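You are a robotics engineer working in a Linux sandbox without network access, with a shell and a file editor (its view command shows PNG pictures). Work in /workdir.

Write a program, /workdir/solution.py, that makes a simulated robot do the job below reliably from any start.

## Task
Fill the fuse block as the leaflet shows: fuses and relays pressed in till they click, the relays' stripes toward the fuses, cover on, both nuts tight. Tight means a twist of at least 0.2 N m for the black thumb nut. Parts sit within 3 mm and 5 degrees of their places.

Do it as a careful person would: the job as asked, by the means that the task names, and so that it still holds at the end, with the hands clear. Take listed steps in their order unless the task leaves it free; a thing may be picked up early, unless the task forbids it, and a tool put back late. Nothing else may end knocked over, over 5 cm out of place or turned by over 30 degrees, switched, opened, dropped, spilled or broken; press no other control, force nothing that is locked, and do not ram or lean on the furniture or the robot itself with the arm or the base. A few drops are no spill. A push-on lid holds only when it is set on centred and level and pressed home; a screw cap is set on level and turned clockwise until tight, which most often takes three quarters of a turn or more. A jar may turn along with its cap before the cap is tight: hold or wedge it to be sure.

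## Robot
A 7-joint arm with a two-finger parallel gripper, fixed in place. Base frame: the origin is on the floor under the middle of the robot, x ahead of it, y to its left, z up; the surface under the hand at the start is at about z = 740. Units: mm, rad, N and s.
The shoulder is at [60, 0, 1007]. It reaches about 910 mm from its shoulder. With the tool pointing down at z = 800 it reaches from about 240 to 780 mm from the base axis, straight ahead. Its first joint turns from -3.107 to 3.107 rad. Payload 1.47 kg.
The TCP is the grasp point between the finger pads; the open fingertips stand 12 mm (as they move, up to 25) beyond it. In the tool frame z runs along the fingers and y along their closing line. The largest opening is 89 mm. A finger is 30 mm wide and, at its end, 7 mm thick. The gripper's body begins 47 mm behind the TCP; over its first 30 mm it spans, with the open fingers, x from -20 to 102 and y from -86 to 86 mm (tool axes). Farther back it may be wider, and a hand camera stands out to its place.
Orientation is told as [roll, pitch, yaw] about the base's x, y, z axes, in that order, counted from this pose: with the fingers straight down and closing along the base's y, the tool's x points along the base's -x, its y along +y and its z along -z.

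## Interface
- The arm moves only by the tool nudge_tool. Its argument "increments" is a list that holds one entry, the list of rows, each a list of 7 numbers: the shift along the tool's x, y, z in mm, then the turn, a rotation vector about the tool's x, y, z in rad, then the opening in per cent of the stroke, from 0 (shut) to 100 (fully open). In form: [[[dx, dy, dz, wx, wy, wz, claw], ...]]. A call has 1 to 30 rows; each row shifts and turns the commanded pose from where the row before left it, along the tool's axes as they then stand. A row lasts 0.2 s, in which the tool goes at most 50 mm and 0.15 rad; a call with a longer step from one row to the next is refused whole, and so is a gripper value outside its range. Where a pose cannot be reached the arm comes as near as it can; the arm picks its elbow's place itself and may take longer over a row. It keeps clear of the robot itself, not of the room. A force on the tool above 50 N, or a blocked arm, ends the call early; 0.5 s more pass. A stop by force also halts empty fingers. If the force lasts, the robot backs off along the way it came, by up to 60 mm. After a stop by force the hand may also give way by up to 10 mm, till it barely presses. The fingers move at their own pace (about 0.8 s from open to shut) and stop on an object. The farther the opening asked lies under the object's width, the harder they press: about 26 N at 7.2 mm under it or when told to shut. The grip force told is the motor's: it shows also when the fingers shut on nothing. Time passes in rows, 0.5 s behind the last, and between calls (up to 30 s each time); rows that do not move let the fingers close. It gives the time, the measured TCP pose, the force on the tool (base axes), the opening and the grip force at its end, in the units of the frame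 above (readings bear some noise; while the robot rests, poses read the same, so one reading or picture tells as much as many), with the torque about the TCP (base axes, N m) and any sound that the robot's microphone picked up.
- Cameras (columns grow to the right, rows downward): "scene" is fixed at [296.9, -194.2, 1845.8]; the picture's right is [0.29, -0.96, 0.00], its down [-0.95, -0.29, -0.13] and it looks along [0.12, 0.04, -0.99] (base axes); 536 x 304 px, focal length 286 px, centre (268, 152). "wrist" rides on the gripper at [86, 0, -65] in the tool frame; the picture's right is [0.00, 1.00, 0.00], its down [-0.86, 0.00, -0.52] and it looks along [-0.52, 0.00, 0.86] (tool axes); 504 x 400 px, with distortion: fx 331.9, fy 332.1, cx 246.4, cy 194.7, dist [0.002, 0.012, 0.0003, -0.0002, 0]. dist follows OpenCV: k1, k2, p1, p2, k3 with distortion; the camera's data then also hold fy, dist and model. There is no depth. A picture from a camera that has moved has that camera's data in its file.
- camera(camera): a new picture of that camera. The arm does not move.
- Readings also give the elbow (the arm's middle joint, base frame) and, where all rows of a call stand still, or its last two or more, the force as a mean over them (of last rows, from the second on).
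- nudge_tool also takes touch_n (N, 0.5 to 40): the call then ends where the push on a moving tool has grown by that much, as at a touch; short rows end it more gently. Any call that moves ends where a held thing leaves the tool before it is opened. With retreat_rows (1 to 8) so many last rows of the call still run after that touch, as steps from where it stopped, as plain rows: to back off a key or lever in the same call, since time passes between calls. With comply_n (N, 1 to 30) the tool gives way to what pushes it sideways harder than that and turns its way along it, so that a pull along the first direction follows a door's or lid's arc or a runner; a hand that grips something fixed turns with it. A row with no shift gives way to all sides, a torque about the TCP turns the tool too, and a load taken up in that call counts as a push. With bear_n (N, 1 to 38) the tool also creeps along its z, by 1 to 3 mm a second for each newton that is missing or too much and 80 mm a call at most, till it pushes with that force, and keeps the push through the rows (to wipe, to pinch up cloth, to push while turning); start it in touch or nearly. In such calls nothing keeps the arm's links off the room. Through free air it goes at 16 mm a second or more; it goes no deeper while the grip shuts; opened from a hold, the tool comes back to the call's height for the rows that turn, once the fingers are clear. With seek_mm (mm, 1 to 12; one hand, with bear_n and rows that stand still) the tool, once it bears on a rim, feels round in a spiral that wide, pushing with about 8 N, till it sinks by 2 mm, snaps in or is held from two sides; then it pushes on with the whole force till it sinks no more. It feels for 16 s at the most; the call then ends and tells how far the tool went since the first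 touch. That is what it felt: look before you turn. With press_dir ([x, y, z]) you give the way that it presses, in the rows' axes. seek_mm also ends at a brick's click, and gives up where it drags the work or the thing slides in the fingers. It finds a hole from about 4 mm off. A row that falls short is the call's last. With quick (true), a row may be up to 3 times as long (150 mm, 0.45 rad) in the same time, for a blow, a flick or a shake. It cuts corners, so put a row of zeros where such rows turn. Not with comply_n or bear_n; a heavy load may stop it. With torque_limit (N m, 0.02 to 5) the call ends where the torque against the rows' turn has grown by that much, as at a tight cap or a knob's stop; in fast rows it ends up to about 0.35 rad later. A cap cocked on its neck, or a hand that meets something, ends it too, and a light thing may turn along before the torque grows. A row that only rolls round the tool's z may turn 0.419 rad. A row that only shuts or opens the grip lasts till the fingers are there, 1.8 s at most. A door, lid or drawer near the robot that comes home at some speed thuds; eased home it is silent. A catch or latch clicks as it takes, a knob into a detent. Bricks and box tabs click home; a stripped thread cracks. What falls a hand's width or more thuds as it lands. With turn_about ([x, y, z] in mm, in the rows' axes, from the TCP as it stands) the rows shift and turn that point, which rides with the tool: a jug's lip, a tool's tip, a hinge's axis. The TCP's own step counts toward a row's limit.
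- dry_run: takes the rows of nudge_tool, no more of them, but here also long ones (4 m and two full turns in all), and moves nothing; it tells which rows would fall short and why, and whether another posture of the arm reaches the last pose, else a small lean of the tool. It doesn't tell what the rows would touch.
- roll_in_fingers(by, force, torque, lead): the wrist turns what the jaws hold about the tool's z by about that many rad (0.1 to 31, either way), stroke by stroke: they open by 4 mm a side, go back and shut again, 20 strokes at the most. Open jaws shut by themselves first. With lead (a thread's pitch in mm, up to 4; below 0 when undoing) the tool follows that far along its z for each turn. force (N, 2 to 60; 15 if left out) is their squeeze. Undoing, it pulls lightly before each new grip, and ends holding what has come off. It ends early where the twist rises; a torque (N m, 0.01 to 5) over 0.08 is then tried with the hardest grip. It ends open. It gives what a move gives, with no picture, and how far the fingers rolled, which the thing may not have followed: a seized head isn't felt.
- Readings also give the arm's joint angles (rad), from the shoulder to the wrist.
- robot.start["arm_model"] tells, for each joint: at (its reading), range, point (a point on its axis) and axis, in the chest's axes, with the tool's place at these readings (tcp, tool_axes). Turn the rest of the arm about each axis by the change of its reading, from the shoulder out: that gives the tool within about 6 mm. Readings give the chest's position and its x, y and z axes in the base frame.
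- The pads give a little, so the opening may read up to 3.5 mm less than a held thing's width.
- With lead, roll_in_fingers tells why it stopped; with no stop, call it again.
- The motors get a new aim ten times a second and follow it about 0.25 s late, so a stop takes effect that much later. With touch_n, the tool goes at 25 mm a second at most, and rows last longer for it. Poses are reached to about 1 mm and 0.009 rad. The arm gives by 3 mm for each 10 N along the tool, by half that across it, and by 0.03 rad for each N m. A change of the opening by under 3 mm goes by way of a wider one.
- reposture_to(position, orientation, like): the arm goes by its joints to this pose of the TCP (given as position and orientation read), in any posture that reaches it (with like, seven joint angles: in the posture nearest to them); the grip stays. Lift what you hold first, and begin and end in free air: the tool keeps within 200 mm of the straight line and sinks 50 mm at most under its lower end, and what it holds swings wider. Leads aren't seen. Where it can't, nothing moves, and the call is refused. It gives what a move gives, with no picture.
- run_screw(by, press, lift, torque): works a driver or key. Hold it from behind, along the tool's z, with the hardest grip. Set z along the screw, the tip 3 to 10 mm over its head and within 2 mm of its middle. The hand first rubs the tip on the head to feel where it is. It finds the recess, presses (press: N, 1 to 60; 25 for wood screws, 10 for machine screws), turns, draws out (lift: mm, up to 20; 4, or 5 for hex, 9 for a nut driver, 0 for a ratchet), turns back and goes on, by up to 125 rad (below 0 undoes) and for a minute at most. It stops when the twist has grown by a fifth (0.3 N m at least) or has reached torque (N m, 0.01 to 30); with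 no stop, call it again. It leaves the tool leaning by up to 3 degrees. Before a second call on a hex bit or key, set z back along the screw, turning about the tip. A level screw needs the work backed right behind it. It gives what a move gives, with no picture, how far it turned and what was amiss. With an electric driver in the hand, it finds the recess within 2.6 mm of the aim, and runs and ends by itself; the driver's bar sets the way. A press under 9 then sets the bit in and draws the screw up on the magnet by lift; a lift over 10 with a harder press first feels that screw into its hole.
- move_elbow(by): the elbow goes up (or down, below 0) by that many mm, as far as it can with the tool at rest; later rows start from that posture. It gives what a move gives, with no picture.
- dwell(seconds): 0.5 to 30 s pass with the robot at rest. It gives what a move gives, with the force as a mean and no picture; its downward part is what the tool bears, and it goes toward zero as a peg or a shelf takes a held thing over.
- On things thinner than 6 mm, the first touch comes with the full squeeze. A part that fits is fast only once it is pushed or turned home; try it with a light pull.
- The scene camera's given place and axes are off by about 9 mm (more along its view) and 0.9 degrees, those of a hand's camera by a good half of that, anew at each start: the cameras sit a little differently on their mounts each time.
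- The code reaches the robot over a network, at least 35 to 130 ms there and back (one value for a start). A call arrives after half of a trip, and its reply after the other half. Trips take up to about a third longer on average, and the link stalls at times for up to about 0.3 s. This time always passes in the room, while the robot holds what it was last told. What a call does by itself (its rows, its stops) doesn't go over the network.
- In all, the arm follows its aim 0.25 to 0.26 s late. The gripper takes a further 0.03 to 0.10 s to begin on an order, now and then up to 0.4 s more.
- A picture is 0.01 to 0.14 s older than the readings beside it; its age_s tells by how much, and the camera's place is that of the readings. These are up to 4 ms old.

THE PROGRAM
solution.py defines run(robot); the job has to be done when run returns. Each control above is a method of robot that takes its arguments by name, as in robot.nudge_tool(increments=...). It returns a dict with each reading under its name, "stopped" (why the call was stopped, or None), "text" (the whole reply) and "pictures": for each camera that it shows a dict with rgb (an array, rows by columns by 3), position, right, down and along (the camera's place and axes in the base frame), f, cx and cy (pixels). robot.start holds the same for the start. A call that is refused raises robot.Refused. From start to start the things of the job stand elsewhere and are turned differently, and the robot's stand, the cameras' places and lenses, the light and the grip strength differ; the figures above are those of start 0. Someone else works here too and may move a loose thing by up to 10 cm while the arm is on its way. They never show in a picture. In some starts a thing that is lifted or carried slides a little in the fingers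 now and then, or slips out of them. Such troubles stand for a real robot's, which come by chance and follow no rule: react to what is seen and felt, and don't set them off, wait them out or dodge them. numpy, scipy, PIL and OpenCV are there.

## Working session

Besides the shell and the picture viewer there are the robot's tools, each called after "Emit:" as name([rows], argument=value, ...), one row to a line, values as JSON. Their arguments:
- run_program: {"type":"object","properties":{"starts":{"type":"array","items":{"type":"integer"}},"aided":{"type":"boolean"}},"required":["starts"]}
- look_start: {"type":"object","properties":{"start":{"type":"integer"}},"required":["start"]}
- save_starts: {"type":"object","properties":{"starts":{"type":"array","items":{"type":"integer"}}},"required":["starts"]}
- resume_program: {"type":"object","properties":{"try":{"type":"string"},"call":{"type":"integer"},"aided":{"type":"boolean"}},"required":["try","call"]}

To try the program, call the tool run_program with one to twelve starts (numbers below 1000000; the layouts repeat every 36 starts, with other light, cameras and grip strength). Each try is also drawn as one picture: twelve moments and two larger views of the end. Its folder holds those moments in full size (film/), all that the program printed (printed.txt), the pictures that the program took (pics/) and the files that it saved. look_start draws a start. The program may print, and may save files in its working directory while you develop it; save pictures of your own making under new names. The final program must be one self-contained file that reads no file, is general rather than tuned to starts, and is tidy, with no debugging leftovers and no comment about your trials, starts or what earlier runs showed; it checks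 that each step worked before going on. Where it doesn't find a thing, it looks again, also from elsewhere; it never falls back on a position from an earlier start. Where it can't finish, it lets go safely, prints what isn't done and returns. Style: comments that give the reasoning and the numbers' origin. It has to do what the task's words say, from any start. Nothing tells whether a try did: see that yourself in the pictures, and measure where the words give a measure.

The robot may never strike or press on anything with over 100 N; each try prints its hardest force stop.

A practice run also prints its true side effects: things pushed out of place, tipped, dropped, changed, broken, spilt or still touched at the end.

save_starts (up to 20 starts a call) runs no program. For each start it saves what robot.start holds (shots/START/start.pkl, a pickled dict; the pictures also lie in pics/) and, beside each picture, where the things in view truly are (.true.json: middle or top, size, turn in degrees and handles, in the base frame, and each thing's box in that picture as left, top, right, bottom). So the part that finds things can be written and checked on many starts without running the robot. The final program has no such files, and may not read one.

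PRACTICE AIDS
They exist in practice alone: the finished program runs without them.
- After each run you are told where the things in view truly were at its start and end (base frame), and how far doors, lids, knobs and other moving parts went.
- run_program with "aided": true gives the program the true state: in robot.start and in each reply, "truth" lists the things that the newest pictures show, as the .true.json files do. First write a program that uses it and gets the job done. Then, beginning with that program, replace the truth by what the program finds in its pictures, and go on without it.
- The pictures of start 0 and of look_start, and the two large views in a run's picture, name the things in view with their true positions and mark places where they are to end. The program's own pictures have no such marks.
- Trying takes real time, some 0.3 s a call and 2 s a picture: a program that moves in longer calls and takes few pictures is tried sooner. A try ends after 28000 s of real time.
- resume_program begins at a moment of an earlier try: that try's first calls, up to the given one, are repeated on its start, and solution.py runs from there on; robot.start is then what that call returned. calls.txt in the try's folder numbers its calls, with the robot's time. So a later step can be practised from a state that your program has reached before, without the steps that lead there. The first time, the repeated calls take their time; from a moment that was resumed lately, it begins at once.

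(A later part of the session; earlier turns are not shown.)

```bash
cd /workdir && cat src/60_move.py src/75_work.py
```

```text
# ---------------------------------------------------------------- moving about and looking

class Bench:
    """What is known to stand where."""

    def __init__(self, shoulder):
        self.table = 740.0  # from the robot's description; calibrate() corrects it
        self.mount = Pose()
        self.fixtures, self.things, self.palette = {}, [], None
        self.bare = np.zeros((0, 3))  # places with nothing but mat round them
        self.shoulder = shoulder
        x, y, z = shoulder
        self.column = Boxes.spanning((x - 65, x + 65, y - 65, y + 65, 0, z + 60))
        # Until the leaflet is found, anything as tall as it may stand anywhere.
        self.furniture = Boxes.spanning((-2000, 2000, -2000, 2000, 0, self.table + 270))

    def away(self, points):
        return np.linalg.norm((points - self.shoulder)[..., :2], axis=-1)

    def loose(self, kind, fitted=False):
        return [thing for thing in self.things if thing.kind == kind and (fitted or not thing.fitted)]

    def cells(self, middle, reach, heights, spacing=4.0):
        """A grid over a rectangle of the table that is square with the block."""
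        ticks = [np.arange(-r, r + 1, spacing) for r in reach]
        frame = Pose([*middle[:2], self.table], self.fixtures[BLOCK].R)
        return frame(grid(*ticks, heights)).reshape(len(ticks[0]), len(ticks[1]), -1, 3)

    def fixed(self):
        return sum((fixture.boxes.at(pose) for fixture, pose in self.fixtures.items()), Boxes())

    def solid(self):
        return sum((thing.boxes for thing in self.things if thing.fitted), self.fixed())

    def obstacles(self, without=None):
        boxes = self.column + self.furniture + self.fixed()
        for thing in self.things:
            if thing is not without:
                boxes = boxes + thing.boxes
        return boxes

    def airspace(self, margin):
        """The floor for travel. A loose thing may have been moved anywhere: the tallest is 46 mm high."""
        return Relief(self.obstacles().grown(margin), self.table + 46 + margin / 2, self.shoulder, 1100, 4)


class Pilot:
    """Takes the hand through free air, and to places to look from."""

    MARGIN = 12  # mm; the arm's model is good to 6
    LIFTS = (0, 20, 45, 75, 110, 160, 220)

    def __init__(self, arm, bench):
        self.arm, self.bench, self.kin = arm, bench, arm.kin

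    def links_clear(self, q, column=True):
        floor = Boxes.spanning((-2000, 2000, -2000, 2000, 0, self.bench.table))
        return self.kin.link_clearance(q, self.bench.obstacles()[0 if column else 1:] + floor) > 5

    def go(self, target, load=Boxes(), posture=None):
        """Straight up, across by the joints and straight down, no higher than need be,
        so that a part that slips out falls only a little. load: in the tool frame."""
        arm, kin = self.arm, self.kin
        relief = self.bench.airspace(self.MARGIN)
        points = np.concatenate([hand_points(round(arm.gap), 14), load.skin(10)])
        if posture is None:
            posture = kin.solve([target])[0][0]

        def above(pose, q):
            postures, miss = kin.refine([pose.shifted(h * EZ) for h in self.LIFTS], [q] * len(self.LIFTS))
            free = relief.clears(points, *kin.forward(postures)[:2])
            return [(h, q) for h, q, ok in zip(self.LIFTS, postures, free & (miss < 1)) if ok]

        def passable(route, column):
            q = np.concatenate([np.linspace(a, b, int(np.abs(b - a).max() / 0.06) + 2) for a, b in zip(route, route[1:])])
            return relief.clears(points, *kin.forward(q)[:2]).all() and self.links_clear(q, column).all()

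        def perch(q):  # drawn in and high, on the bearing of q
            return np.array([bearing(kin.pose(q).p - kin.shoulder), -0.4, 0, 1.9, 0, 1.4, q[6]])

        ends = sorted(itertools.product(above(arm.pose, arm.q), above(target, posture)),
                      key=lambda pair: max(pair[0][0], pair[1][0]) + 0.3 * (pair[0][0] + pair[1][0]))
        routes = [(up, down, [a, b]) for (up, a), (down, b) in ends]
        routes += [(up, down, [a, perch(a), perch(b), b]) for (up, a), (down, b) in ends[::-1][:6]]
        # If no route leaves room round the robot's own column, the robot is left to see to that.
        for column, (up, down, route) in itertools.product((True, False), routes):
            if passable(route, column):
                break
        else:
            raise Trouble("no free way there")
        if up:
            arm.move(arm.pose.shifted(up * EZ), rest=0)
        for a, b in zip(route, route[1:]):
            # Short legs keep the robot's own path close to the one that was checked.
            legs = int(np.max(np.abs(b - a) / (1.0, 0.8, 1.0, 0.8, 1.3, 1.0, 2.2))) + 1
            for q in np.linspace(a, b, legs + 1)[1:]:
                arm.swing(q)
        if down and not arm.move(target, pace=25, rest=0):
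            raise Trouble("the hand was held up on its way down")

    def headroom(self, pose, gaps, load=Boxes()):
        """How far above a pose the hand is over all that may stand there."""
        points = np.concatenate([hand_points(round(gap), 14) for gap in gaps] + [load.skin(10)])
        return self.bench.airspace(self.MARGIN).rise(points, *stacked([pose]))[0] + 2

    def hover(self, pose, load=Boxes(), posture=None):
        self.go(pose.shifted(max(self.headroom(pose, [self.arm.gap], load), 20) * EZ), load, posture)

    def rise(self):
        arm = self.arm
        arm.move(arm.pose.shifted(min(self.headroom(arm.pose, [arm.gap, STROKE]), 120) * EZ), pace=25, rest=0)

    def picture(self, in_hand=False):
        """in_hand: for use in the tool frame."""
        self.arm.move(rest=2)  # the picture is older than the readings: stand still for it
        picture = self.arm.robot.camera(camera="wrist")["pictures"]["wrist"]
        frame = self.arm.pose.inv() if in_hand else Pose()
        return View(picture, frame, self.arm.pose, self.arm.gap, self.bench.mount)

    def look(self, point, distance, slant, earlier=(), spin=0.0):
        """A picture with `point` in its middle, from about `slant` off the vertical and from
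        another side than the earlier ones; `spin` also asks for another turn of the camera."""
        outward = bearing(point - self.kin.shoulder)
        cameras, costs = [], []
        for lean, count in ((0, 1), (0.3, 6), (0.55, 8), (0.8, 8)):
            for side, turn in itertools.product(np.arange(count) * 2 * np.pi / count, np.arange(-3, 4) * 0.7):
                along = -np.cos(lean) * EZ + np.sin(lean) * heading(outward + side)
                right = unit(np.cross(along, heading(outward + turn)))
                cameras.append(Pose(point - distance * along, np.transpose([right, np.cross(along, right), along])))
                costs.append(4 * abs(lean - slant) + 0.3 * abs(turn))
        tools = [camera @ CAMERA.inv() for camera in cameras]
        relief = self.bench.airspace(self.MARGIN + 2)
        free = np.flatnonzero(relief.clears(hand_points(round(self.arm.gap), 14), *stacked(tools)))
        if not len(free):
            raise Trouble("nowhere to look from")
        q, cost = self.kin.solve([tools[k] for k in free])
        cost += np.where(self.links_clear(q), 0, np.inf) + 0.25 * np.abs(q - self.arm.q).max(1)
        near = point + np.array([(10, 0, 0), (-10, 0, 0), (0, 10, 0), (0, -10, 0)])
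        screens = self.bench.obstacles()
        screens = screens[screens.distances(point[None])[:, 0] > 4]
        for row, k in enumerate(free):
            cost[row] += costs[k] + 3 * screens.near(point, 150).hide(near, cameras[k].p).mean()
            for view in earlier:
                apart = np.linalg.norm(unit(view.eye - point) + cameras[k].R[:, 2])
                cost[row] += 3 * np.exp(-(apart / 0.5) ** 2) + spin * np.exp(-view.camera.angle_to(cameras[k]) ** 2)
        for row in np.argsort(cost)[:4]:
            if np.isfinite(cost[row]):
                try:
                    self.go(tools[free[row]], posture=q[row])
                    return self.picture()
                except Trouble:
                    continue
        raise Trouble("nowhere to look from")


# ---------------------------------------------------------------- handling the things

# Felt with the arm, in mm above home: the highest that a thing is stopped if it is a little off its place,
# and the highest that one rests which has found it. Then how wide to feel round for the place.
SEATS = {RELAY: (10.3, 6.8, 4), FUSE: (10.2, 6.8, 3), COVER: (9.0, 3.0, 4), NUT: (7.5, 6.8, 2.5)}
THREAD = 5.5  # mm that a nut runs down its stud
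HOME = 1.8  # mm; a part that has clicked feels up to 1.5 high, one that has not 2.4 or more
PRESSES = {RELAY: (27, 36, 40), FUSE: (17, 28, 36)}  # N; a relay clicks at about 20, a fuse at about 11
TWIST = 0.35  # N m: well over the 0.2 that counts as tight


class Handler:
    """Carries out a move. Every approach ends at a light touch, and every step is checked."""

    def __init__(self, pilot, planner):
        self.pilot, self.planner, self.arm, self.bench = pilot, planner, pilot.arm, pilot.bench
        self.move = None  # the move under way, while its thing is in the fingers
        self.held = self.first_sight = self.first_gap = None

    def perform(self, move):
        try:
            self.pick(move)
            self.deliver(move)
        except Trouble:
            self.planner.failed += [move.tool, move.end] if self.move else [move.tool]
            raise
        self.withdraw()

    def deliver(self, move):
        thing = move.thing
        self.carry(move.goal, move.end_posture)
        if move.purpose == "place":
            self.feed(move.goal)
            if thing.shape is NUT:
                self.screw(move.goal)
            self.release(move.goal)
            if thing.shape in PRESSES:
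                self.press(thing)
            elif thing.shape is NUT and self.feel(thing) > 2.5:
                raise Trouble("the nut is tight before it is down")
            thing.fitted = True
        else:
            self.set_down(move.goal)

    def shove(self, shove):
        arm, thing = self.arm, shove.thing
        self.planner.shoved.append(shove.tool)
        arm.fingers(0)
        self.pilot.hover(shove.tool, posture=shove.posture)
        self.reach_down(shove.tool, 0)
        start = arm.pose.p
        arm.touch(shove.way, shove.length, force=8, pace=4)  # this ends early if the thing jams
        thing.pose = thing.pose.shifted((arm.pose.p - start) @ shove.way * shove.way)
        arm.move(arm.pose.shifted(-4 * shove.way), rest=0)
        self.withdraw()

    def lower(self, pose, short):
        """From a hover down to `short` mm above a pose."""
        if not self.arm.move(pose.shifted(short * EZ), pace=5, rest=0, touch_n=5):
            raise Trouble("something is in the hand's way")

    def above(self, pose):
        return self.arm.pose.p[2] - pose.p[2]

    def reach_down(self, pose, beyond, ease=0.7):
        """Brings empty fingers down to a pose or `beyond` it; if they meet the ground they ease off it."""
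        arm = self.arm
        self.lower(pose, 4)
        arm.settle(pose.shifted(4 * EZ), within=0.7, tries=3)
        if arm.touch(-EZ, 4 + beyond):
            if self.above(pose) > 2.5:
                raise Trouble("the fingers do not get down far enough")
            arm.move(arm.pose.shifted(ease * EZ), rest=0)

    def pick(self, move):
        arm, grips, thing = self.arm, move.grips, move.thing
        arm.fingers(grips.opening)
        self.pilot.hover(move.tool, posture=move.posture)
        if Finder([self.pilot.picture()], self.bench).misses(thing):
            raise Trouble(f"the {thing} is no longer where it was")
        # A grip on a thin thing needs all the depth there is. The fingers grow longer as they shut.
        shallow = grips.area(*stacked([move.tool]))[0] < 150
        self.reach_down(move.tool, 3 * shallow, 0.7 + max(tip_length(grips.width) - tip_length(arm.gap), 0))
        arm.fingers(0)
        if arm.gap < 6 or grips.firm and abs(arm.gap - grips.width) > 2.5:
            arm.fingers(grips.opening)
            raise Trouble(f"the fingers missed the {thing}")
        # The pads square the thing up and centre it between them; along them it stays as it was.
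        middle, across = arm.pose.inv()(grips.middle), grips.across @ arm.pose.R
        squared = Pose(middle * (1, 0, 1), turn_between(across, EY * np.sign(across[1]))) @ Pose(-middle)
        self.move, self.held, self.first_gap = move, squared @ arm.pose.inv() @ grips.pose, arm.gap
        self.bench.things.remove(thing)
        self.first_sight = self.pilot.picture(in_hand=True) if grips.firm else None

    def check_hold(self):
        """Notices a slip by the fingers' gap, and a slide by comparing pictures. One camera cannot tell
        which way along the pads a thing slid: its weight draws it toward the tips; the rest is left to touch."""
        thing, first = self.move.thing, self.first_sight
        if self.arm.gap < 6 or first and abs(self.arm.gap - self.first_gap) > 2:
            raise Trouble(f"the {thing} slipped in the fingers")
        if first:
            now = self.pilot.picture(in_hand=True)
            if shift := slide_between(first, now, thing.shape.boxes.at(self.held)):
                sight = now.rays(now.project(self.held.p) + (0, shift))
                self.held = Pose(now.eye + (self.held.p - now.eye)[0] * sight / sight[0], self.held.R)
                self.first_sight = now

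    def carry(self, goal, posture):
        self.pilot.hover(goal @ self.held.inv(), self.move.thing.shape.boxes.at(self.held), posture)
        self.check_hold()

    def set_down(self, goal):
        """Onto whatever is under the goal. A fuse's blades feel for the holder's slots, 3.6 mm wide, by hops."""
        arm, shape = self.arm, self.move.thing.shape
        holder, corners = self.bench.fixtures[HOLDER], goal(shape.corners)
        if shape is FUSE and HOLDER.boxes.at(holder).distance(corners).min() < -4:
            sunk = holder.p[2] - corners[:, 2].min()
            self.lower(goal @ self.held.inv(), sunk + 4)
            for hop in (0, 1.6, -1.6, 3.2, -3.2):
                end = goal.shifted(hop * goal.R[:, 1]) @ self.held.inv()
                arm.settle(end.shifted((sunk + 3) * EZ), within=0.5)
                arm.touch(-EZ, sunk + 3, force=2.5, pace=1.5)
                if self.above(end) < sunk - 5:
                    return self.release(goal.shifted(-1.5 * EZ))  # it drops to the slots' floor
                arm.move(arm.pose.shifted(3 * EZ), rest=0)
            raise Trouble("the fuse does not go into the holder")
        end = goal @ self.held.inv()
        self.lower(end, 8)
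        if arm.touch(-EZ, 13, force=2.5):
            arm.move(arm.pose.shifted(0.5 * EZ), rest=0)
        self.release(goal)

    def feed(self, home):
        """Lowers the thing into its pocket or onto its stud; if it is stopped short, feels round for it."""
        arm, thing = self.arm, self.move.thing
        stopped, rests, width = SEATS[thing.shape]
        arm.sounds = ""
        self.lower(home @ self.held.inv(), stopped + 6)
        for attempt in range(3):
            end = home @ self.held.inv()
            arm.settle(end.shifted((stopped + 3) * EZ))
            arm.touch(-EZ, stopped + 6, force=4)
            if thing.shape is NUT or self.above(end) > rests - 1:
                arm.move(rest=3, bear_n=10, seek_mm=width, press_dir=(-arm.pose.R[2]).tolist())
            if self.above(end) < rests:
                return
            arm.move(arm.pose.shifted((stopped + 6 - self.above(end)) * EZ), pace=10, rest=0)
            self.check_hold()
        raise Trouble(f"the {thing} does not go into its place")

    def feel(self, thing):
        """Sets the shut fingertips lightly on a thing in its place; tells how far it stands above home."""
        arm, rests = self.arm, SEATS[thing.shape][1]
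        home = Pose(thing.pose(thing.shape.half * EZ) + tip_length(0) * EZ, levelled(arm.pose.R)[0])
        arm.settle(home.shifted((rests + 6) * EZ), within=1.2, tries=3)
        arm.fingers(0)
        if not arm.touch(-EZ, rests + 10, pace=3):
            raise Trouble(f"the {thing} is not in its place")
        return self.above(home)

    def press(self, thing):
        """Presses a part home with the shut fingertips, which cannot slide on it as the pads would."""
        arm = self.arm
        if self.feel(thing) > SEATS[thing.shape][1] + 0.8:
            raise Trouble(f"the {thing} does not sit in its pocket")
        for force in PRESSES[thing.shape]:
            if "snap" not in arm.sounds:
                arm.touch(-EZ, 30, force=force)
        if "snap" not in arm.sounds and self.feel(thing) > HOME:
            raise Trouble(f"the {thing} does not click")

    def roll(self, angle):
        """Turns the nut between the fingers; tells how far they rolled and whether the twist stopped them."""
        arm = self.arm
        arm.note(arm.robot.roll_in_fingers(by=angle, lead=float(np.sign(angle)), torque=TWIST, force=20))
        arm.aim, arm.opening = arm.pose, arm.gap
        return "twist" in str(arm.reply["stopped"])

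    def screw(self, home):
        """Runs a nut down its thread, about six turns of 1 mm, till the twist has risen."""
        arm, start = self.arm, self.arm.pose
        for turned in 12.0 * np.arange(1, 7):
            if self.roll(12.0):
                return
            # The hand drifts while it rolls: back over the stud, as low as the thread has taken the nut.
            arm.settle(Pose([*home.p[:2], start.p[2] - min(turned / (2 * np.pi), THREAD)], start.R), within=0.7, tries=3)
        raise Trouble("the nut does not get tight")

    def release(self, pose):
        thing, self.move = self.move.thing, None
        self.arm.fingers(self.arm.gap + 2 * RELEASE)
        thing.pose = pose
        self.bench.things.append(thing)

    def withdraw(self):
        """Straight up from whatever the hand is at; open fingers hide least from the camera."""
        self.pilot.rise()
        self.arm.fingers(STROKE)

    def holding(self):
        return self.move and self.arm.opening == 0 and self.arm.gap > 6

    def recover(self):
        """Leaves the hand empty and clear. What it still holds goes back to where it came from."""
        arm = self.arm
        with contextlib.suppress(Trouble):
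            if self.holding():
                origin = self.move.grips.pose
                self.pilot.hover(origin @ self.held.inv(), self.move.thing.shape.boxes.at(self.held), self.move.posture)
                self.set_down(origin)
        with contextlib.suppress(Trouble):
            if self.holding():  # or else onto what is below
                arm.touch(-EZ, 150, pace=4)
        if self.move:  # it is somewhere under the hand
            pose, bench = arm.pose @ self.held, self.bench
            ground = Relief(bench.solid(), bench.table, pose.p, 10, 5).under(pose.p)
            self.release(Pose([*pose.p[:2], ground + 8], pose.R))
        self.withdraw()
```

```bash
cd /workdir && cat src/80_job.py; cat trace.py; cat tr.py
```

```text
# ---------------------------------------------------------------- the job

# The leaflet's order: name, shape, paint and which of the places for that shape.
STEPS = ([(f"relay K{k + 1}", RELAY, paint, k) for k, paint in enumerate(RELAY_PAINTS)]
         + [(f"fuse F{k + 1}", FUSE, paint, k) for k, paint in enumerate(FUSE_PAINTS)]
         + [("the cover", COVER, "grey", 0)]
         + [(f"the {which} nut", NUT, "black", k) for k, which in enumerate(("first", "second"))])


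class Job:
    def __init__(self, robot):
        self.arm = Arm(robot)
        self.bench = Bench(self.arm.kin.shoulder)
        self.pilot = Pilot(self.arm, self.bench)
        self.planner = Planner(self.pilot, self.bench)
        self.handler = Handler(self.pilot, self.planner)
        self.done = {}  # the thing fitted in each step
        self.surveys = 0

    def overview(self, way, lean):
        """A picture from high above the bench, on a bearing from the shoulder."""
        tool = Pose(self.arm.kin.shoulder + 390 * heading(way) + 140 * EZ,
                    rot((way + np.pi) * EZ) @ rot(lean * EY) @ TOOL_DOWN)
        self.pilot.go(tool)
        return self.pilot.picture()

    def find_fixtures(self, aside):
        """Finds the block, the holder and the leaflet, with the overviews turned `aside`,
        and calibrates the camera on them. Returns the close views that it took."""
        bench, views = self.bench, []
        found = {BLOCK: (0, None), HOLDER: (0, None)}

        def search(way, lean):
            views.append(self.overview(way + aside, lean))
            for fixture in found:
                found[fixture] = max(found[fixture], search_fixture(fixture, views[-1], bench.table), key=lambda e: e[0])

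        # A whole pattern correlates by 0.65 or more, anything else by 0.5 at most.
        sweep = [(way, lean) for lean in (0.75, 1.0, 0.5) for way in (-0.2, 0.5, -0.9, 1.2, -1.5)]
        while sweep and found[BLOCK][0] < 0.55:
            search(*sweep.pop(0))
        if found[BLOCK][0] < 0.45:
            raise Trouble("the fuse block was not found")
        way = bearing(found[BLOCK][1].p - self.arm.kin.shoulder)
        for side in (0.35, -0.35):
            search(way + side, 0.95)
        while sweep and found[HOLDER][0] < 0.62:
            search(*sweep.pop(0))
        if found[HOLDER][0] < 0.45:
            raise Trouble("the parts holder was not found")
        bench.fixtures = {fixture: pose for fixture, (_, pose) in found.items()}
        # Before the calibration, places are up to 15 mm off.
        bench.furniture = find_leaflet(views, bench.fixtures[BLOCK], bench.table).grown(10)
        close = []
        for fixture, pose in bench.fixtures.items():
            own = []
            for distance, slant in ((260, 0.55), (230, 0.55), (260, 0.8), (230, 0.55), (260, 0.3)):
                own.append(self.pilot.look(pose.p + EZ, distance, slant, own, spin=2.5))
            bench.fixtures[fixture] = confirm_fixture(fixture, pose, own)
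            close += own
        self.calibrate(views + close)
        bench.furniture = find_leaflet(views + close, bench.fixtures[BLOCK], bench.table)
        bench.palette = Palette(block_grey(close, bench.fixtures[BLOCK]))
        return close

    def calibrate(self, views):
        bench = self.bench
        *solution, miss = calibrate(views, bench.fixtures)
        if miss > 0.5:  # a sound solution misses by about 0.2 pixels
            raise Trouble("the pictures of the block do not agree")
        bench.mount, bench.fixtures, bench.table = solution

    def survey(self, close=()):
        """Maps the mat round the block from two rows of views; each new survey looks from other places."""
        bench, views, slant = self.bench, list(close), (0.0, 0.55, 0.3)[self.surveys % 3]
        block, self.surveys = bench.fixtures[BLOCK], self.surveys + 1
        for x, ys in ((-170, (-440, -220, 0, 220, 400)), (90, (400, 220, 0, -220, -440))):
            for y in ys:
                with contextlib.suppress(Trouble):  # a corner of the mat may be out of reach
                    views.append(self.pilot.look(block((x, y, 5 - BLOCK.height)), 340, slant, views[-1:] if slant else ()))
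        if close:  # views with the fixtures off their middle tell the camera's roll from the fixtures' turn
            self.calibrate(views)
        finder, area = Finder(views, bench), (block((-60, -50, 0)), (290, 580))
        finder.update(*area)
        bench.bare = finder.bare(*area)

    def search(self, point):
        """Looks round a place, as far as a thing may have been moved or have bounced."""
        views = []
        for slant in (0.0, 0.55, 0.55, 0.3):
            views.append(self.pilot.look(point, 300, slant, views))
        Finder(views, self.bench).update(point, (150, 150))

    def measure(self, thing):
        """The thing as two or more close views show it now, or None."""
        views, point = [], thing.pose.p
        for slant in (0.55, 0.55, 0.3, 0.8):
            views.append(self.pilot.look(point, 270 if thing.shape is COVER else 190, slant, views))
            if len(views) > 1:
                finder = Finder(views, self.bench)
                gone = finder.misses(thing)
                fresh = [new for new in finder.update(point, (60, 60), thing) if new.kind == thing.kind]
                if fresh:
                    return min(fresh, key=lambda new: np.linalg.norm(new.pose.p - point))
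                if gone:
                    return None

    def find(self, kind, near):
        """A loose thing of a kind, freshly measured: the one nearest to a place."""
        bench = self.bench
        for attempt in range(9):
            known = sorted(bench.loose(kind), key=lambda thing: np.linalg.norm(thing.pose.p - near))
            # One that is missing may lie in the way, so it is sought before its twin is taken.
            if known and (attempt > 3 or len(bench.loose(kind, fitted=True)) >= KIT[kind]):
                if thing := self.measure(known[0]):
                    return thing
                self.search(known[0].pose.p)
            elif attempt % 3 == 2:  # what has fallen onto the block shows only from close by
                self.search(bench.fixtures[BLOCK].p)
            else:
                self.survey()

    def make_room(self, thing, places):
        """A move that takes away the neighbour which is in the way, or None."""
        other = self.planner.blocker(thing, places)
        other = other and self.measure(other)
        return other and (self.planner.shift(other) or self.planner.shove(other))

    def fit(self, step):
        """Takes a thing through as many moves as it needs; after any trouble it looks again."""
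        name, shape, paint, number = step
        block = self.bench.fixtures[BLOCK]
        places, thing, troubles = places_of(shape, number, block), None, 0
        for _ in range(24):
            try:
                thing = self.find((shape, paint), thing.pose.p if thing else block.p)
                if thing is None:
                    break
                move = self.planner.plan(thing, places) or self.make_room(thing, places)
                if move is None:
                    raise Trouble(f"no way to take the {thing}")
                (self.handler.shove if isinstance(move, Shove) else self.handler.perform)(move)
                if thing.fitted:
                    self.done[step] = thing
                    return
            except Trouble as trouble:
                print(f"{name}: {trouble}")
                self.handler.recover()
                troubles += 1
                if troubles > 9:
                    break
        raise Trouble(f"{name} could not be fitted")

    def work(self):
        for aside in (0.0, 0.15, -0.15):
            try:
                self.survey(self.find_fixtures(aside))
                break
            except Trouble as trouble:
                print(f"First look: {trouble}")
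        else:
            raise Trouble("the bench could not be made out")
        for step in STEPS:
            self.fit(step)


def run(robot):
    job = Job(robot)
    try:
        job.work()
    except Trouble as trouble:
        print(f"Stopped: {trouble}.")
    with contextlib.suppress(Trouble):
        job.handler.recover()
        job.overview(bearing(job.arm.pose.p - job.arm.kin.shoulder), 0.3)
    left = [step[0] for step in STEPS if step not in job.done]
    print("Not done: " + ", ".join(left) if left else "All parts clicked, the cover is on and both nuts are tight.")

# ---- tracing (development only)
import pickle, time, traceback
np.set_printoptions(suppress=True,precision=1,linewidth=200)
ONLY=None
DROPS={}
_run=run
def short(t): return t[t.find('out of reach')+45:].split('\n')[0][:90]
def tilt(T): return int(round(np.degrees(np.arccos(np.clip(-T.R[2,2],-1,1)))*(1 if T.R[2,0]>-.01 else -1)))
def run(robot):
    out=open('trace.txt','w'); t0=time.time(); PICS=[]; EV=[]; S={'job':None,'tag':'','truth':None}
    def log(*a): print('%4.0f'%(time.time()-t0),*a,file=out,flush=True)
    def state(b): return dict(table=b.table,mount=(b.mount.p,b.mount.R),fix=[(p.p,p.R) for p in b.fixtures.values()],fur=(b.furniture.c,b.furniture.h,b.furniture.R),
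        things=[(t.shape.name,t.paint,t.pose.p,t.pose.R,t.fitted) for t in b.things],gain=b.palette.gain if b.palette else None,n=len(PICS))
    def wrap(cls,name,before=None,after=None):
        f=getattr(cls,name)
        def g(self,*a,**k):
            if before: before(self,*a,**k)
            r=f(self,*a,**k)
            if after: after(self,r,*a,**k)
            return r
        setattr(cls,name,g)
    cam=robot.camera
    def camera(**k):
        d=cam(**k); a=S['job'].arm; P=dict(d['pictures']['wrist']); S['truth']=d.get('truth')
        P['rgb']=cv2.imencode('.jpg',P['rgb'],[cv2.IMWRITE_JPEG_QUALITY,97,cv2.IMWRITE_JPEG_SAMPLING_FACTOR,cv2.IMWRITE_JPEG_SAMPLING_FACTOR_444])[1]
        PICS.append((S['tag'],a.pose.p,a.pose.R,a.gap,P,d.get('truth'))); return d
    robot.camera=camera
    wrap(Job,'__init__',after=lambda s,r,*a: S.update(job=s))
    def tag(t): return lambda s,*a,**k: S.update(tag=t)
    def inv(s):
        have=collections.Counter(t.kind for t in s.bench.things); return {f'{k[1]} {k[0].name}':have[k]-n for k,n in KIT.items() if have[k]!=n} or ''
    wrap(Job,'survey',tag('survey'),lambda s,r,*a: (log('survey',inv(s)),EV.append(('survey',state(s.bench),s.bench.bare))))
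    wrap(Job,'search',tag('search'),lambda s,r,p: log('search',p,inv(s)))
    def fit0(s,step):
        S['step']=step[0].split()[-1]; log('==',step[0],'t=%.0f'%s.arm.reply['t'])
    wrap(Job,'fit',fit0)
    def meas0(s,th): S.update(tag='measure',n=len(PICS)); EV.append(('measure',state(s.bench),(th.shape.name,th.paint,th.pose.p,th.pose.R)))
    wrap(Job,'measure',meas0,lambda s,r,th: log(' measure #%d+%d'%(S['n'],len(PICS)-S['n']),th,*((r.pose.p,'d',r.pose.p-th.pose.p,'zax %.2f g%.2f'%(r.pose.R[2,2],r.grade)) if r else ('LOST',th.pose.p)),inv(s)))
    def plan1(s,mv,th,*a):
        EV.append(('plan',state(s.bench),(th.shape.name,th.paint,th.pose.p,th.pose.R)))
        if not mv: return log(' plan NONE')
        if not hasattr(mv,'grips'): return log(' plan shove',tilt(mv.tool),mv.way,mv.length)
        g=mv.grips; log(' plan %s w%.0f%s%s %d>%d A%d c%.1f'%(mv.purpose,g.width,'' if g.firm else ' rough',' tight' if g.opening<g.width+5 else '',tilt(mv.tool),tilt(mv.end),g.area(*stacked([mv.tool]))[0],mv.cost),mv.goal.p)
    wrap(Planner,'plan',after=plan1)
    def judged(s,r,th):
        if len(s.clues)==1: S['hover']='hover %.2f/%.2f'%r
    wrap(Finder,'judge',after=judged)
    def intool(s):
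        if not S['truth']: return ''
        t=min(S['truth'],key=lambda t:np.linalg.norm(np.array(t['centre'])-s.arm.pose((0,0,25)))); c=s.move.thing.shape.corners
        return 'true-held',s.arm.pose.inv()(np.array(t['centre'])+(.5,.9,.6))-s.held((c.min(0)+c.max(0))/2),'tilt',t['tilt']
    def pick1(s,r,mv):
        log('  pick #%d'%(len(PICS)-1),S.get('hover'),'e',s.arm.pose.p-mv.tool.p,'gap',s.arm.gap,*(intool(s) if mv.grips.firm else ()))
        EV.append(('sight',len(PICS)-1,s.move.thing.shape.name,s.move.thing.paint,(s.held.p,s.held.R),None,0,1))
    wrap(Handler,'pick',tag('pick'),pick1)
    def hold1(s,r):
        if s.first_sight: log('  hold #%d'%(len(PICS)-1),'SLID %s'%(s.held.p-S['held'].p) if s.held is not S['held'] else '',*intool(s))
    wrap(Handler,'check_hold',lambda s: S.update(held=s.held),hold1)
    def ref(h,pose): S['ref']=pose
    wrap(Handler,'feed',lambda s,home: S.update(ref=lambda: home@s.held.inv(),tag='feed'))
    wrap(Handler,'set_down',lambda s,goal: S.update(ref=lambda: goal@s.held.inv(),tag='down'))
    wrap(Handler,'shove',lambda s,mv: S.update(ref=lambda: mv.tool))
    wrap(Handler,'feel',lambda s,th: S.update(ref=lambda: Pose(th.pose(th.shape.half*EZ)+tip_length(0)*EZ)))
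    wrap(Handler,'pick',lambda s,mv: S.update(ref=lambda: mv.tool))
    def moved(s,r,*a,**k):
        st=str(s.reply['stopped'] or '')
        if 'bear_n' in k or k.get('touch_n') and (not r or k['pace']<=4):
            log('   ','seek' if 'bear_n' in k else 'touch%.0f'%k['touch_n'],s.pose.p-S['ref']().p,'' if not r else 'free',s.reply.get('heard') or '',st[17:60] if 'bear_n' in k else '' if 'as much as' in st or r else 'CUT '+(st[:100] or short(s.reply['text'])))
        elif not r: log('    CUT',st[:150] or short(s.reply['text']))
        elif s.reply.get('heard'): log('    heard',s.reply['heard'])
    wrap(Arm,'move',after=moved)
    def noted(s,r,reply):
        if 'fingers rolled' in reply: log('    roll',reply['fingers rolled'],reply['stopped'],s.pose.p-S['ref']().p,reply.get('heard') or '')
        elif S.get('swing') and (reply['stopped'] or reply.get('heard')): log('    SWING',reply['stopped'],reply.get('heard'))
    wrap(Arm,'note',after=noted)
    wrap(Arm,'swing',lambda s,q: S.update(swing=1),lambda s,r,q: S.update(swing=0))
    def tr0(s,*a): S.update(swing=0); log('  TROUBLE',*a)
    Trouble.__init__=tr0
    wrap(Handler,'recover',lambda s: log('  recover gap',s.arm.gap,s.arm.pose.p))
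    carry0,swing0=Handler.carry,Arm.swing; S['moves']=collections.Counter()
    def carry(s,goal,posture):
        key=(S['step'],s.move.purpose); S['moves'][key]+=1; f=DROPS.get(key,[])
        if S['moves'][key]<=len(f):
            f=f[S['moves'][key]-1]; end=goal@s.held.inv(); a=s.arm; T=Pose(a.pose.p+f*(end.p-a.pose.p),a.pose.R@rot(min(f,1)*rotvec(a.pose.R.T@end.R)))
            s.pilot.hover(T,s.move.thing.shape.boxes.at(s.held)); a.fingers(a.gap+8); a.move(a.pose.shifted(25*EZ),rest=2); a.fingers(0); log('  DROPPED at',a.pose.p); raise Trouble('dropped')
        carry0(s,goal,posture)
    Handler.carry=carry
    if ONLY is not None: STEPS[:]=[STEPS[k] for k in ONLY]
    try: _run(robot)
    except Exception: log(traceback.format_exc()); raise
    finally:
        log('end t=%.0f pics %d'%(S['job'].arm.reply['t'],len(PICS))); EV.append(('end',state(S['job'].bench)))
        pickle.dump((PICS,EV),open('trace.pkl','wb')); pickle.dump({k:v for k,v in robot.start.items() if k!='pictures'},open('start.pkl','wb'))
# reading traces
import os, pickle, numpy as np, cv2
from cdev import *
SH={s.name:s for s in (FUSE,RELAY,NUT,COVER)}
class Tr:
    def __init__(s,run):
        s.P,s.E=pickle.load(open(f'/workdir/runs/{run}/trace.pkl','rb')); s.k=int(run.split('start')[1].split('_')[0]); s.mount=Pose(*s.E[-1][1]['mount'])
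        f=f'/workdir/runs/{run}/start.pkl'; s.start=pickle.load(open(f if os.path.exists(f) else f'/workdir/shots/{s.k%36}/start.pkl','rb'))
    def view(s,i,in_hand=False):
        tag,p,R,gap,P,_=s.P[i]; P=dict(P); P['rgb']=cv2.imdecode(P['rgb'],1); T=Pose(p,R)
        return View(P,T.inv() if in_hand else Pose(),T,gap,s.mount)
    def bench(s,st):
        b=Bench(Kinematics(s.start).shoulder)
        b.table=st['table']; b.mount=Pose(*st['mount']); b.fixtures={BLOCK:Pose(*st['fix'][0]),HOLDER:Pose(*st['fix'][1])}
        b.furniture=Boxes(*st['fur']); b.palette=Palette(100/st['gain']); b.bare=[e for e in s.E if e[0]=='survey'][0][2]
        for sh,paint,p,R,f in st['things']:
            t=Thing(SH[sh],paint,Pose(p,R)); t.fitted=f; b.things.append(t)
        return b
    def sights(s): return [e for e in s.E if e[0]=='sight']
def sheet(ims,cols,out='/workdir/tmp/a.png'):
    ims=list(ims)+[np.zeros_like(ims[0])]*(-len(ims)%cols)
    cv2.imwrite(out,np.vstack([np.hstack(ims[i:i+cols]) for i in range(0,len(ims),cols)]))
def label(im,t): cv2.putText(im,str(t),(3,14),0,.5,(255,255,255),2); cv2.putText(im,str(t),(3,14),0,.5,(0,0,0),1); return im
```

```bash
cd /workdir && cat src/40_see.py src/50_fix.py src/52_paint.py
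```

```text
# ---------------------------------------------------------------- pictures

class View:
    """A picture of the hand camera with the pose it was taken from; `frame` carries the base frame to the one in use."""

    def __init__(self, picture, frame, tool, gap, mount):
        self.focal = np.array([picture["f"], picture.get("fy", picture["f"])])
        self.centre = np.array([picture["cx"], picture["cy"]])
        lens = np.r_[np.c_[np.diag(self.focal), self.centre], [EZ]]
        maps = cv2.initUndistortRectifyMap(lens, np.array(picture.get("dist", np.zeros(5)), float), None, lens,
                                           picture["rgb"].shape[1::-1], cv2.CV_32FC1)
        self.rgb = cv2.remap(picture["rgb"], *maps, cv2.INTER_CUBIC, borderMode=cv2.BORDER_REPLICATE)
        axes = np.transpose([picture["right"], picture["down"], picture["along"]])
        self.told = frame @ Pose(picture["position"], Rotation.from_matrix(axes).as_matrix())
        self.fingers = finger_boxes(gap).at(frame @ tool)
        self.remount(mount)

    def remount(self, mount):
        """mount: the camera's true pose in the frame that the robot tells."""
        self.camera = self.told @ mount
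        self.eye = self.camera.p

    def image(self):
        return self.rgb.astype(np.float32)

    @property
    def light(self):
        return np.log(self.image.mean(2) + 12)

    @property
    def tint(self):
        """Red and blue against green: shade hardly alters them."""
        logs = np.log(self.image + 12)
        return logs[..., ::2] - logs[..., 1:2]

    def clear(self):
        """1 where neither the picture's border nor a finger is in the way."""
        layer = 1 - self.cover(self.fingers.grown(1.5))
        layer[:3] = layer[-3:] = layer[:, :3] = layer[:, -3:] = 0
        return layer

    def locate(self, points):
        """The points' pixels and their depths."""
        v = (points - self.eye) @ self.camera.R
        return v[..., :2] / np.maximum(v[..., 2:], 1.0) * self.focal + self.centre, v[..., 2]

    def project(self, points):
        return self.locate(points)[0]

    def rays(self, pixels):
        return (pixels - self.centre) / self.focal @ self.camera.R[:, :2].T + self.camera.R[:, 2]

    def on_plane(self, pixel, z):
        """Where the ray through a pixel meets the level z."""
        ray = self.rays(pixel)
        return self.eye + ray * (z - self.eye[2]) / min(ray[2], -1e-3)

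    def depth_of(self, boxes):
        """A layer with the depth of the nearest box, infinite where there is none."""
        layer = np.full(self.rgb.shape[:2], np.inf, np.float32)
        for k in range(len(boxes)):
            rows, columns = np.nonzero(self.cover(boxes[[k]]))
            enter, _ = boxes.passage(k, self.eye, self.rays(np.c_[columns, rows]))
            layer[rows, columns] = np.minimum(layer[rows, columns], enter)
        return layer

    def from_above(self, layer, frame, half, cell=1.0):
        """The layer as laid on the plane of `frame`, rows along its x and columns along
        its y, and which of those cells the picture shows."""
        x, y = np.meshgrid(*[np.arange(-(h // cell), h // cell + 1) * cell for h in half], indexing="ij")
        pixels = self.project(frame(np.stack([x, y, 0 * x], -1)))
        return self.sample(layer, pixels), self.sample(self.clear, pixels) > 0.99

    def cover(self, boxes):
        """A layer that is 1 where the boxes appear."""
        layer = np.zeros(self.rgb.shape[:2], np.float32)
        for pixels, depths in zip(*self.locate(boxes.corners())):
            if depths.max() > 20:
                hull = cv2.convexHull(np.rint(8 * np.clip(pixels, -3e4, 3e4)).astype(np.int32))
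                cv2.fillConvexPoly(layer, hull, 1.0, cv2.LINE_8, 3)
        return layer

    def framed(self, pixels, border=3):
        size = np.array(self.rgb.shape[1::-1])
        return ((pixels > border) & (pixels < size - 1 - border)).all(-1)

    @staticmethod
    def sample(layer, pixels):
        """Bilinear values of a picture layer at pixels of any shape."""
        flat_pixels = pixels.reshape(-1, 2).astype(np.float32)
        count = len(flat_pixels)
        padded = np.zeros((count // 1000 + 1, 1000, 2), np.float32)  # remap takes no long rows
        padded.reshape(-1, 2)[:count] = flat_pixels
        values = cv2.remap(layer, padded, None, cv2.INTER_LINEAR, borderMode=cv2.BORDER_REPLICATE)
        return values.reshape((-1,) + layer.shape[2:])[:count].reshape(pixels.shape[:-1] + layer.shape[2:])

    def find_edges(self, points, tangents, outward, reach, layer=None):
        """Looks up to `reach` pixels to either side of model edges for the picture's
        own. With a layer, for the place where that falls going outward; else for the
        sharpest change of colour. Returns edge pixels, their normals and strengths."""
        at = self.project(points)
        along = unit(self.project(points + 0.5 * tangents) - at)
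        normal = along[:, ::-1] * (1, -1)
        normal *= np.where(((self.project(points + 0.5 * outward) - at) * normal).sum(1) < 0, -1, 1)[:, None]
        steps = np.arange(-reach - 1.5, reach + 1.6, 0.5)
        line = at[:, None] + steps[:, None] * normal[:, None]
        profile = sum(self.sample(self.image if layer is None else layer, line + s * along[:, None])
                      for s in (-1.2, 0, 1.2)) / 3
        slope = profile[:, :-4] - profile[:, 4:]
        slope = np.linalg.norm(slope, axis=2) if layer is None else np.maximum(slope, 0)
        steps = steps[2:-2]
        peak = (slope[:, 1:-1] >= slope[:, :-2]) & (slope[:, 1:-1] > slope[:, 2:])
        liking = slope[:, 1:-1] * peak * np.exp(-0.7 * (steps[1:-1] / reach) ** 2)
        k, rows = liking.argmax(1) + 1, np.arange(len(at))
        a, b, c = slope[rows, k - 1], slope[rows, k], slope[rows, k + 1]
        offset = steps[k] + 0.25 * np.clip((a - c) / np.minimum(a - 2 * b + c, -1e-6), -1, 1)
        return at + offset[:, None] * normal, normal, b * (liking.max(1) > 0) * self.framed(at)


def slide_between(first, now, boxes):
    """By how many rows of pixels the thing in the boxes has gone down between two views, if clearly at all.
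    Its edges are compared, since its shading changes as the hand turns."""
    def edges(view):
        logs = cv2.GaussianBlur(np.log(view.image + 20), (0, 0), 0.8)
        return np.sqrt(np.linalg.norm(cv2.Sobel(logs, cv2.CV_32F, 0, 1), axis=2))

    rows, columns = np.nonzero(cv2.dilate(first.cover(boxes), np.ones((5, 1), np.uint8)) * first.clear)
    before, after = edges(first)[rows, columns], edges(now)
    scores = {shift: np.corrcoef(before, after[np.clip(rows + shift, 0, len(after) - 1), columns])[0, 1]
              for shift in range(-30, 31)}
    best = max(scores, key=scores.get)
    return best if abs(best) > 2 and scores[best] > max(0.35, scores[0] + 0.08) else 0


def correlation(patch, template):
    """Normalised correlation; the floor under the spread keeps blank areas from matching."""
    even = np.full(template.shape, 1 / template.size, np.float32)
    mean, square, product = (cv2.matchTemplate(a, b, cv2.TM_CCORR) for a, b in (
        (patch, even), (patch ** 2, even), (patch, even * (template - template.mean()) / template.std())))
    return product / np.sqrt(np.abs(square - mean ** 2) + 0.02 ** 2)


def match(patch, template, frame, cell, turns, halves=False):
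    """Where a template fits best in a patch from View.from_above: (correlation, pose).
    With `halves` the worse half counts, so that one row of openings alone is no match."""
    patch, template = (patch - np.median(patch)).astype(np.float32), template.astype(np.float32)
    middle, half = (np.array(patch.shape) - 1) / 2, np.array(template.shape) // 2
    found = []
    for turn in turns:
        warp = cv2.getRotationMatrix2D(middle[::-1].tolist(), -np.degrees(turn), 1)
        turned = cv2.warpAffine(patch, warp, patch.shape[::-1], borderMode=cv2.BORDER_REPLICATE)
        if halves:
            cut = half[0]
            score = np.minimum(correlation(turned[:-cut - 1], template[:cut]), correlation(turned[cut:], template[cut:]))
        else:
            score = correlation(turned, template)
        at = np.unravel_index(score.argmax(), score.shape)
        found.append((score[at], frame @ flat(0, 0, 0, turn) @ Pose((*((at + half - middle) * cell), 0))))
    return max(found, key=lambda entry: entry[0])


# ---------------------------------------------------------------- finding the block and the holder

def match_fixture(fixture, view, frame, reach, turns, cell):
    patch, seen = view.from_above(view.light, frame, np.add(reach, fixture.half), cell)
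    if seen.mean() < 0.1:
        return 0.0, frame
    patch = np.where(seen, patch, np.median(patch[seen]))
    # Opening wipes out the white lettering, closing then fills the openings in:
    # the difference keeps them alone, free of grain and shade.
    letters, widest = (np.ones((2 * int(size / cell / 2) + 1,) * 2, np.uint8)
                       for size in (6, fixture.openings[:, 2:4].min(1).max() + 8))
    face = cv2.morphologyEx(cv2.morphologyEx(patch, cv2.MORPH_OPEN, letters), cv2.MORPH_CLOSE, widest)
    return match(np.clip(patch - face, -0.8, 0), fixture.template(cell), frame, cell, turns, halves=True)


def match_near(fixture, view, pose, reach, turns=(-3, -2, -1, 0, 1, 2, 3)):
    """The best match round a pose, also at other heights: a camera that sits 9 mm off along its view
    sees the pattern 4 % too large or too small, which is more than a slot's width."""
    return max((match_fixture(fixture, view, pose.shifted(rise * EZ), reach, np.radians(turns), 1.2) for rise in (-9, 0, 9)),
               key=lambda entry: entry[0])


def on_level(view, pose, z):
    return Pose(view.on_plane(view.project(pose.p), z), pose.R)


def search_fixture(fixture, view, table):
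    """Looks for a fixture anywhere in an overview, turned any way."""
    z = table + fixture.height
    frame = Pose(view.on_plane(view.centre, z))
    _, pose = match_fixture(fixture, view, frame, 420 - np.array(fixture.half), np.radians(np.arange(0, 360, 3)), 2.5)
    score, pose = match_near(fixture, view, pose, 65)
    return score, on_level(view, pose, z)


def confirm_fixture(fixture, pose, views):
    """From afar a row of openings may have been matched a step off, or end for end: close views vote on it."""
    matches = [match_near(fixture, view, pose, 65, (-1.5, 0, 1.5, 180)) for view in views]
    scores = np.array([score for score, _ in matches])
    poses = [on_level(view, matched, pose.p[2]) for view, (_, matched) in zip(views, matches)]
    places = stacked(poses)[0]
    votes = (np.linalg.norm(places - places[:, None], axis=2) < 20) @ scores
    return poses[np.argmax(votes + 0.01 * scores)]


def calibrate(views, poses):
    """Solves for the camera's seat on the hand together with the fixtures' poses: with
    the wrong seat, views from different sides disagree. Returns the seat, the poses,
    the table's height and the median miss in pixels."""
    fixtures = list(poses)

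    def unpack(x):
        mount = Pose(x[:3], rot(x[3:6] / 300))
        for view in views:
            view.remount(mount)
        return mount, {f: flat(*(poses[f].p + [*x[7 + 3 * k:9 + 3 * k], x[6]]),
                               bearing(poses[f].R[:, 0]) + x[9 + 3 * k] / 100) for k, f in enumerate(fixtures)}

    def misses(x, marks):
        placed = unpack(x)[1]
        return np.concatenate([((view.project(placed[f](points)) - pixels) * normals).sum(1)
                               for view, f, points, pixels, normals in marks] + [x / 20])

    x = np.zeros(7 + 3 * len(fixtures))
    for reach in (None, 2.5, 1.5):  # first the whole pattern, then each rim by itself
        marks = []
        for (f, pose), view in itertools.product(unpack(x)[1].items(), views):
            points, tangents, inward = f.rims()
            shown = view.sample(view.clear, view.project(pose(points))) > 0.99
            if reach is None and shown.mean() > 0.7:
                score, matched = match_near(f, view, pose, 20)
                if score > 0.45:
                    some = points[shown][::8]
                    marks += [(view, f, some, view.project(matched(some)), way) for way in np.eye(2)]
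            elif reach and shown.any():
                pixels, normals, strength = view.find_edges(pose(points), tangents @ pose.R.T, inward @ pose.R.T,
                                                            reach, view.image.mean(2))
                good = shown & (strength > 10)
                marks.append((view, f, points[good], pixels[good], normals[good]))
        fit = least_squares(misses, x, args=(marks,), loss="cauchy", f_scale=0.5 if reach else 2.0)
        x = fit.x
    mount, placed = unpack(x)
    return mount, placed, placed[BLOCK].p[2] - BLOCK.height, np.median(np.abs(fit.fun))


def mat_tint(views, block, table):
    """The mat's colour: it is most of what lies round the block."""
    patches = [view.from_above(view.tint, Pose([*block.p[:2], table]), (300, 300), 6) for view in views]
    return np.median(np.concatenate([patch[seen] for patch, seen in patches]), 0)


def find_leaflet(views, block, table):
    """The leaflet's A-frame (420 wide, 193 deep, 265 high) and the wall that it stands
    before, as boxes. It is found by its front foot: bright card with mat on three sides."""
    frame, mat = Pose([*block((200, 0, 0))[:2], table], block.R), mat_tint(views, block, table)
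    total, count = 0.0, 0.0
    for view in views:
        card = np.clip(2 * np.linalg.norm(view.tint - mat, axis=2) / np.linalg.norm(mat) - 0.5, 0, 1)
        patch, seen = view.from_above((card * (view.light > np.median(view.light))).astype(np.float32), frame, (220, 520), 2)
        total, count = total + patch * seen, count + seen
    template = np.zeros((25, 241), np.float32)
    template[12:, 15:-15] = 1
    score, foot = match(total / np.maximum(count, 1), template, frame, 2, np.radians(np.arange(-30, 31)))
    if score < 0.6:  # the foot itself correlates by 0.9
        raise Trouble("the leaflet was not found")
    slope = np.arctan2(193 / 2, 265)
    card = Boxes([(50, 0, 132)], [(4, 213, 142)], rot(slope * EY)[None])
    return (card + Boxes.spanning((96, 200, -213, 213, 0, 268), (230, 330, -900, 900, 0, 1200))).at(foot)


def block_grey(views, block):
    """The colour of the block's top in this light; the margins beside the pockets are bare."""
    points = block([(x, y, 0) for x in (-47, 47) for y in range(-100, 101, 10)])
    seen = [view.sample(view.image, view.project(points))[view.sample(view.clear, view.project(points)) > 0.99]
            for view in views]
    return np.median(np.concatenate(seen), 0)


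# ---------------------------------------------------------------- colours

# Each surface in shade, in plain light, lit by the mat and in glare, with the block's top as (100, 100, 100).
TONES = {
    "green": [(13, 38, 23), (48, 114, 63), (52, 82, 62), (115, 152, 115)],
    "yellow": [(75, 62, 10), (200, 162, 22), (82, 82, 55), (190, 172, 110)],
    "red": [(60, 17, 15), (162, 42, 35), (65, 48, 46), (168, 100, 92)],
    "orange": [(75, 36, 16), (198, 92, 28), (75, 58, 47), (192, 128, 95)],
    "blue": [(10, 21, 35), (38, 72, 135), (48, 64, 82), (100, 114, 155)],
    "black": [(9, 12, 12), (26, 26, 25), (40, 48, 47), (94, 92, 90)],
    "white": [(70, 76, 70), (105, 108, 98), (178, 173, 159), (224, 222, 207)],
    "grey": [(36, 41, 41), (55, 56, 55), (108, 107, 108)],
    "brass": [(120, 95, 40), (205, 160, 55), (235, 225, 150), (225, 222, 200)],
    "metal": [(40, 43, 40), (155, 152, 142), (245, 243, 233)],
    "mat": [(44, 60, 56), (70, 96, 91), (86, 116, 111), (114, 140, 133)],
    "wood": [(62, 52, 36), (150, 115, 70), (175, 142, 100)],
    "housing": [(9, 11, 11), (22, 25, 25), (50, 54, 53), (115, 115, 115)],
    "clamp": [(25, 35, 44), (57, 70, 85), (108, 112, 118)],
}
PAINTS = ("green", "yellow", "red", "orange", "blue", "black", "white")


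class Palette:
    """Tells how much a pixel's colour speaks for a paint, from -1 to 1."""

    BINS = (64, 64, 28)

    def __init__(self, grey):
        self.gain = (100 / grey).astype(np.float32)
        often = {name: self.spread(tones) for name, tones in TONES.items()}
        # On the holder, a part's sides are lit by the wood and mirror some of it.
        warmed, wood = dict(often), np.array(TONES["wood"][1])
        for name in PAINTS:
            _, plain, _, glare = np.array(TONES[name])
            side = plain * (0.3, 0.29, 0.23) + 0.11 * wood
            warmed[name] = self.spread([0.65 * side, side, side + 0.12 * wood, plain, glare])
        # What else a pixel may show depends on what stands behind: mat, block or holder.
        grounds = [0.5 * often["mat"], 0.2 * often["mat"] + often["housing"] + often["metal"] + 0.3 * often["clamp"],
                   0.2 * often["mat"] + often["wood"]]
        loose = 0.1 * sum(often[name] for name in PAINTS)
        self.odds = {name: np.concatenate([(own[name] - ground - loose - 1e-6) / (own[name] + ground + loose + 3e-6)
                                           for own, ground in zip((often, often, warmed), grounds)])
                     for name in TONES}
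        self.odds["mat"] = np.tile(2 * often["mat"] / (often["mat"] + loose + 1e-5) - 1, 3)

    def spread(self, tones):
        """How often mixtures of the tones fall into each bin."""
        random = np.random.default_rng(0)
        mixed = random.dirichlet([0.4] * len(tones), 40000) @ np.array(tones) * random.lognormal(0, 0.1, (40000, 1))
        counts = np.bincount(self.bins(mixed), minlength=np.prod(self.BINS)).reshape(self.BINS)
        return gaussian_filter(counts / 40000, (0.9, 0.9, 0.6)).ravel().astype(np.float32)

    def bins(self, rgb):
        """Two axes of colour, scaled by the strongest channel, and one of brightness."""
        r, g, b = np.moveaxis(rgb, -1, 0)
        scale = 40 / (np.maximum(np.maximum(r, g), b) + 10)
        axes = (r - (g + b) / 2) * scale + 30, 0.866 * (g - b) * scale + 30, 8 * np.log((r + g + b + 30) / 30)
        return np.ravel_multi_index([axis.astype(int) for axis in axes], self.BINS, mode="clip")


class Clues:
    """A view read for loose things, given what is known to be there."""

    def __init__(self, view, bench):
        self.view, self.odds = view, bench.palette.odds
        block, holder = (view.depth_of(f.boxes.at(pose).grown(0.7)) for f, pose in bench.fixtures.items())
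        ground = np.where(holder < block, 2, block < np.inf)
        colours = cv2.GaussianBlur(view.image, (0, 0), 0.6) * bench.palette.gain
        self.bins = (bench.palette.bins(colours) + ground * np.prod(Palette.BINS)).astype(np.int32)
        self.depth = np.minimum(block, holder)
        self.open = view.clear > 0.5
        self.open &= view.cover(bench.furniture[:2].grown(3)) == 0  # the leaflet shows pictures of the parts

    def set_aside(self, thing):
        """Leaves out the pixels that a known thing accounts for. Another may have fallen onto a fitted one."""
        boxes = thing.boxes.grown(0.7)
        own = self.view.cover(boxes) > 0
        if thing.fitted:
            self.depth = np.minimum(self.depth, self.view.depth_of(boxes))
            own &= self.odds[thing.paint][self.bins] > -0.5
        self.open &= ~own

    def read(self, points):
        """The colour bins at the points, and which of the points are in plain sight."""
        pixels, depth = self.view.locate(points)
        rows, columns = (np.clip(pixels[..., k] + 0.5, 0, self.bins.shape[1 - k] - 1).astype(int) for k in (1, 0))
        return self.bins[rows, columns], self.open[rows, columns] & (depth < self.depth[rows, columns] + 1)
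```

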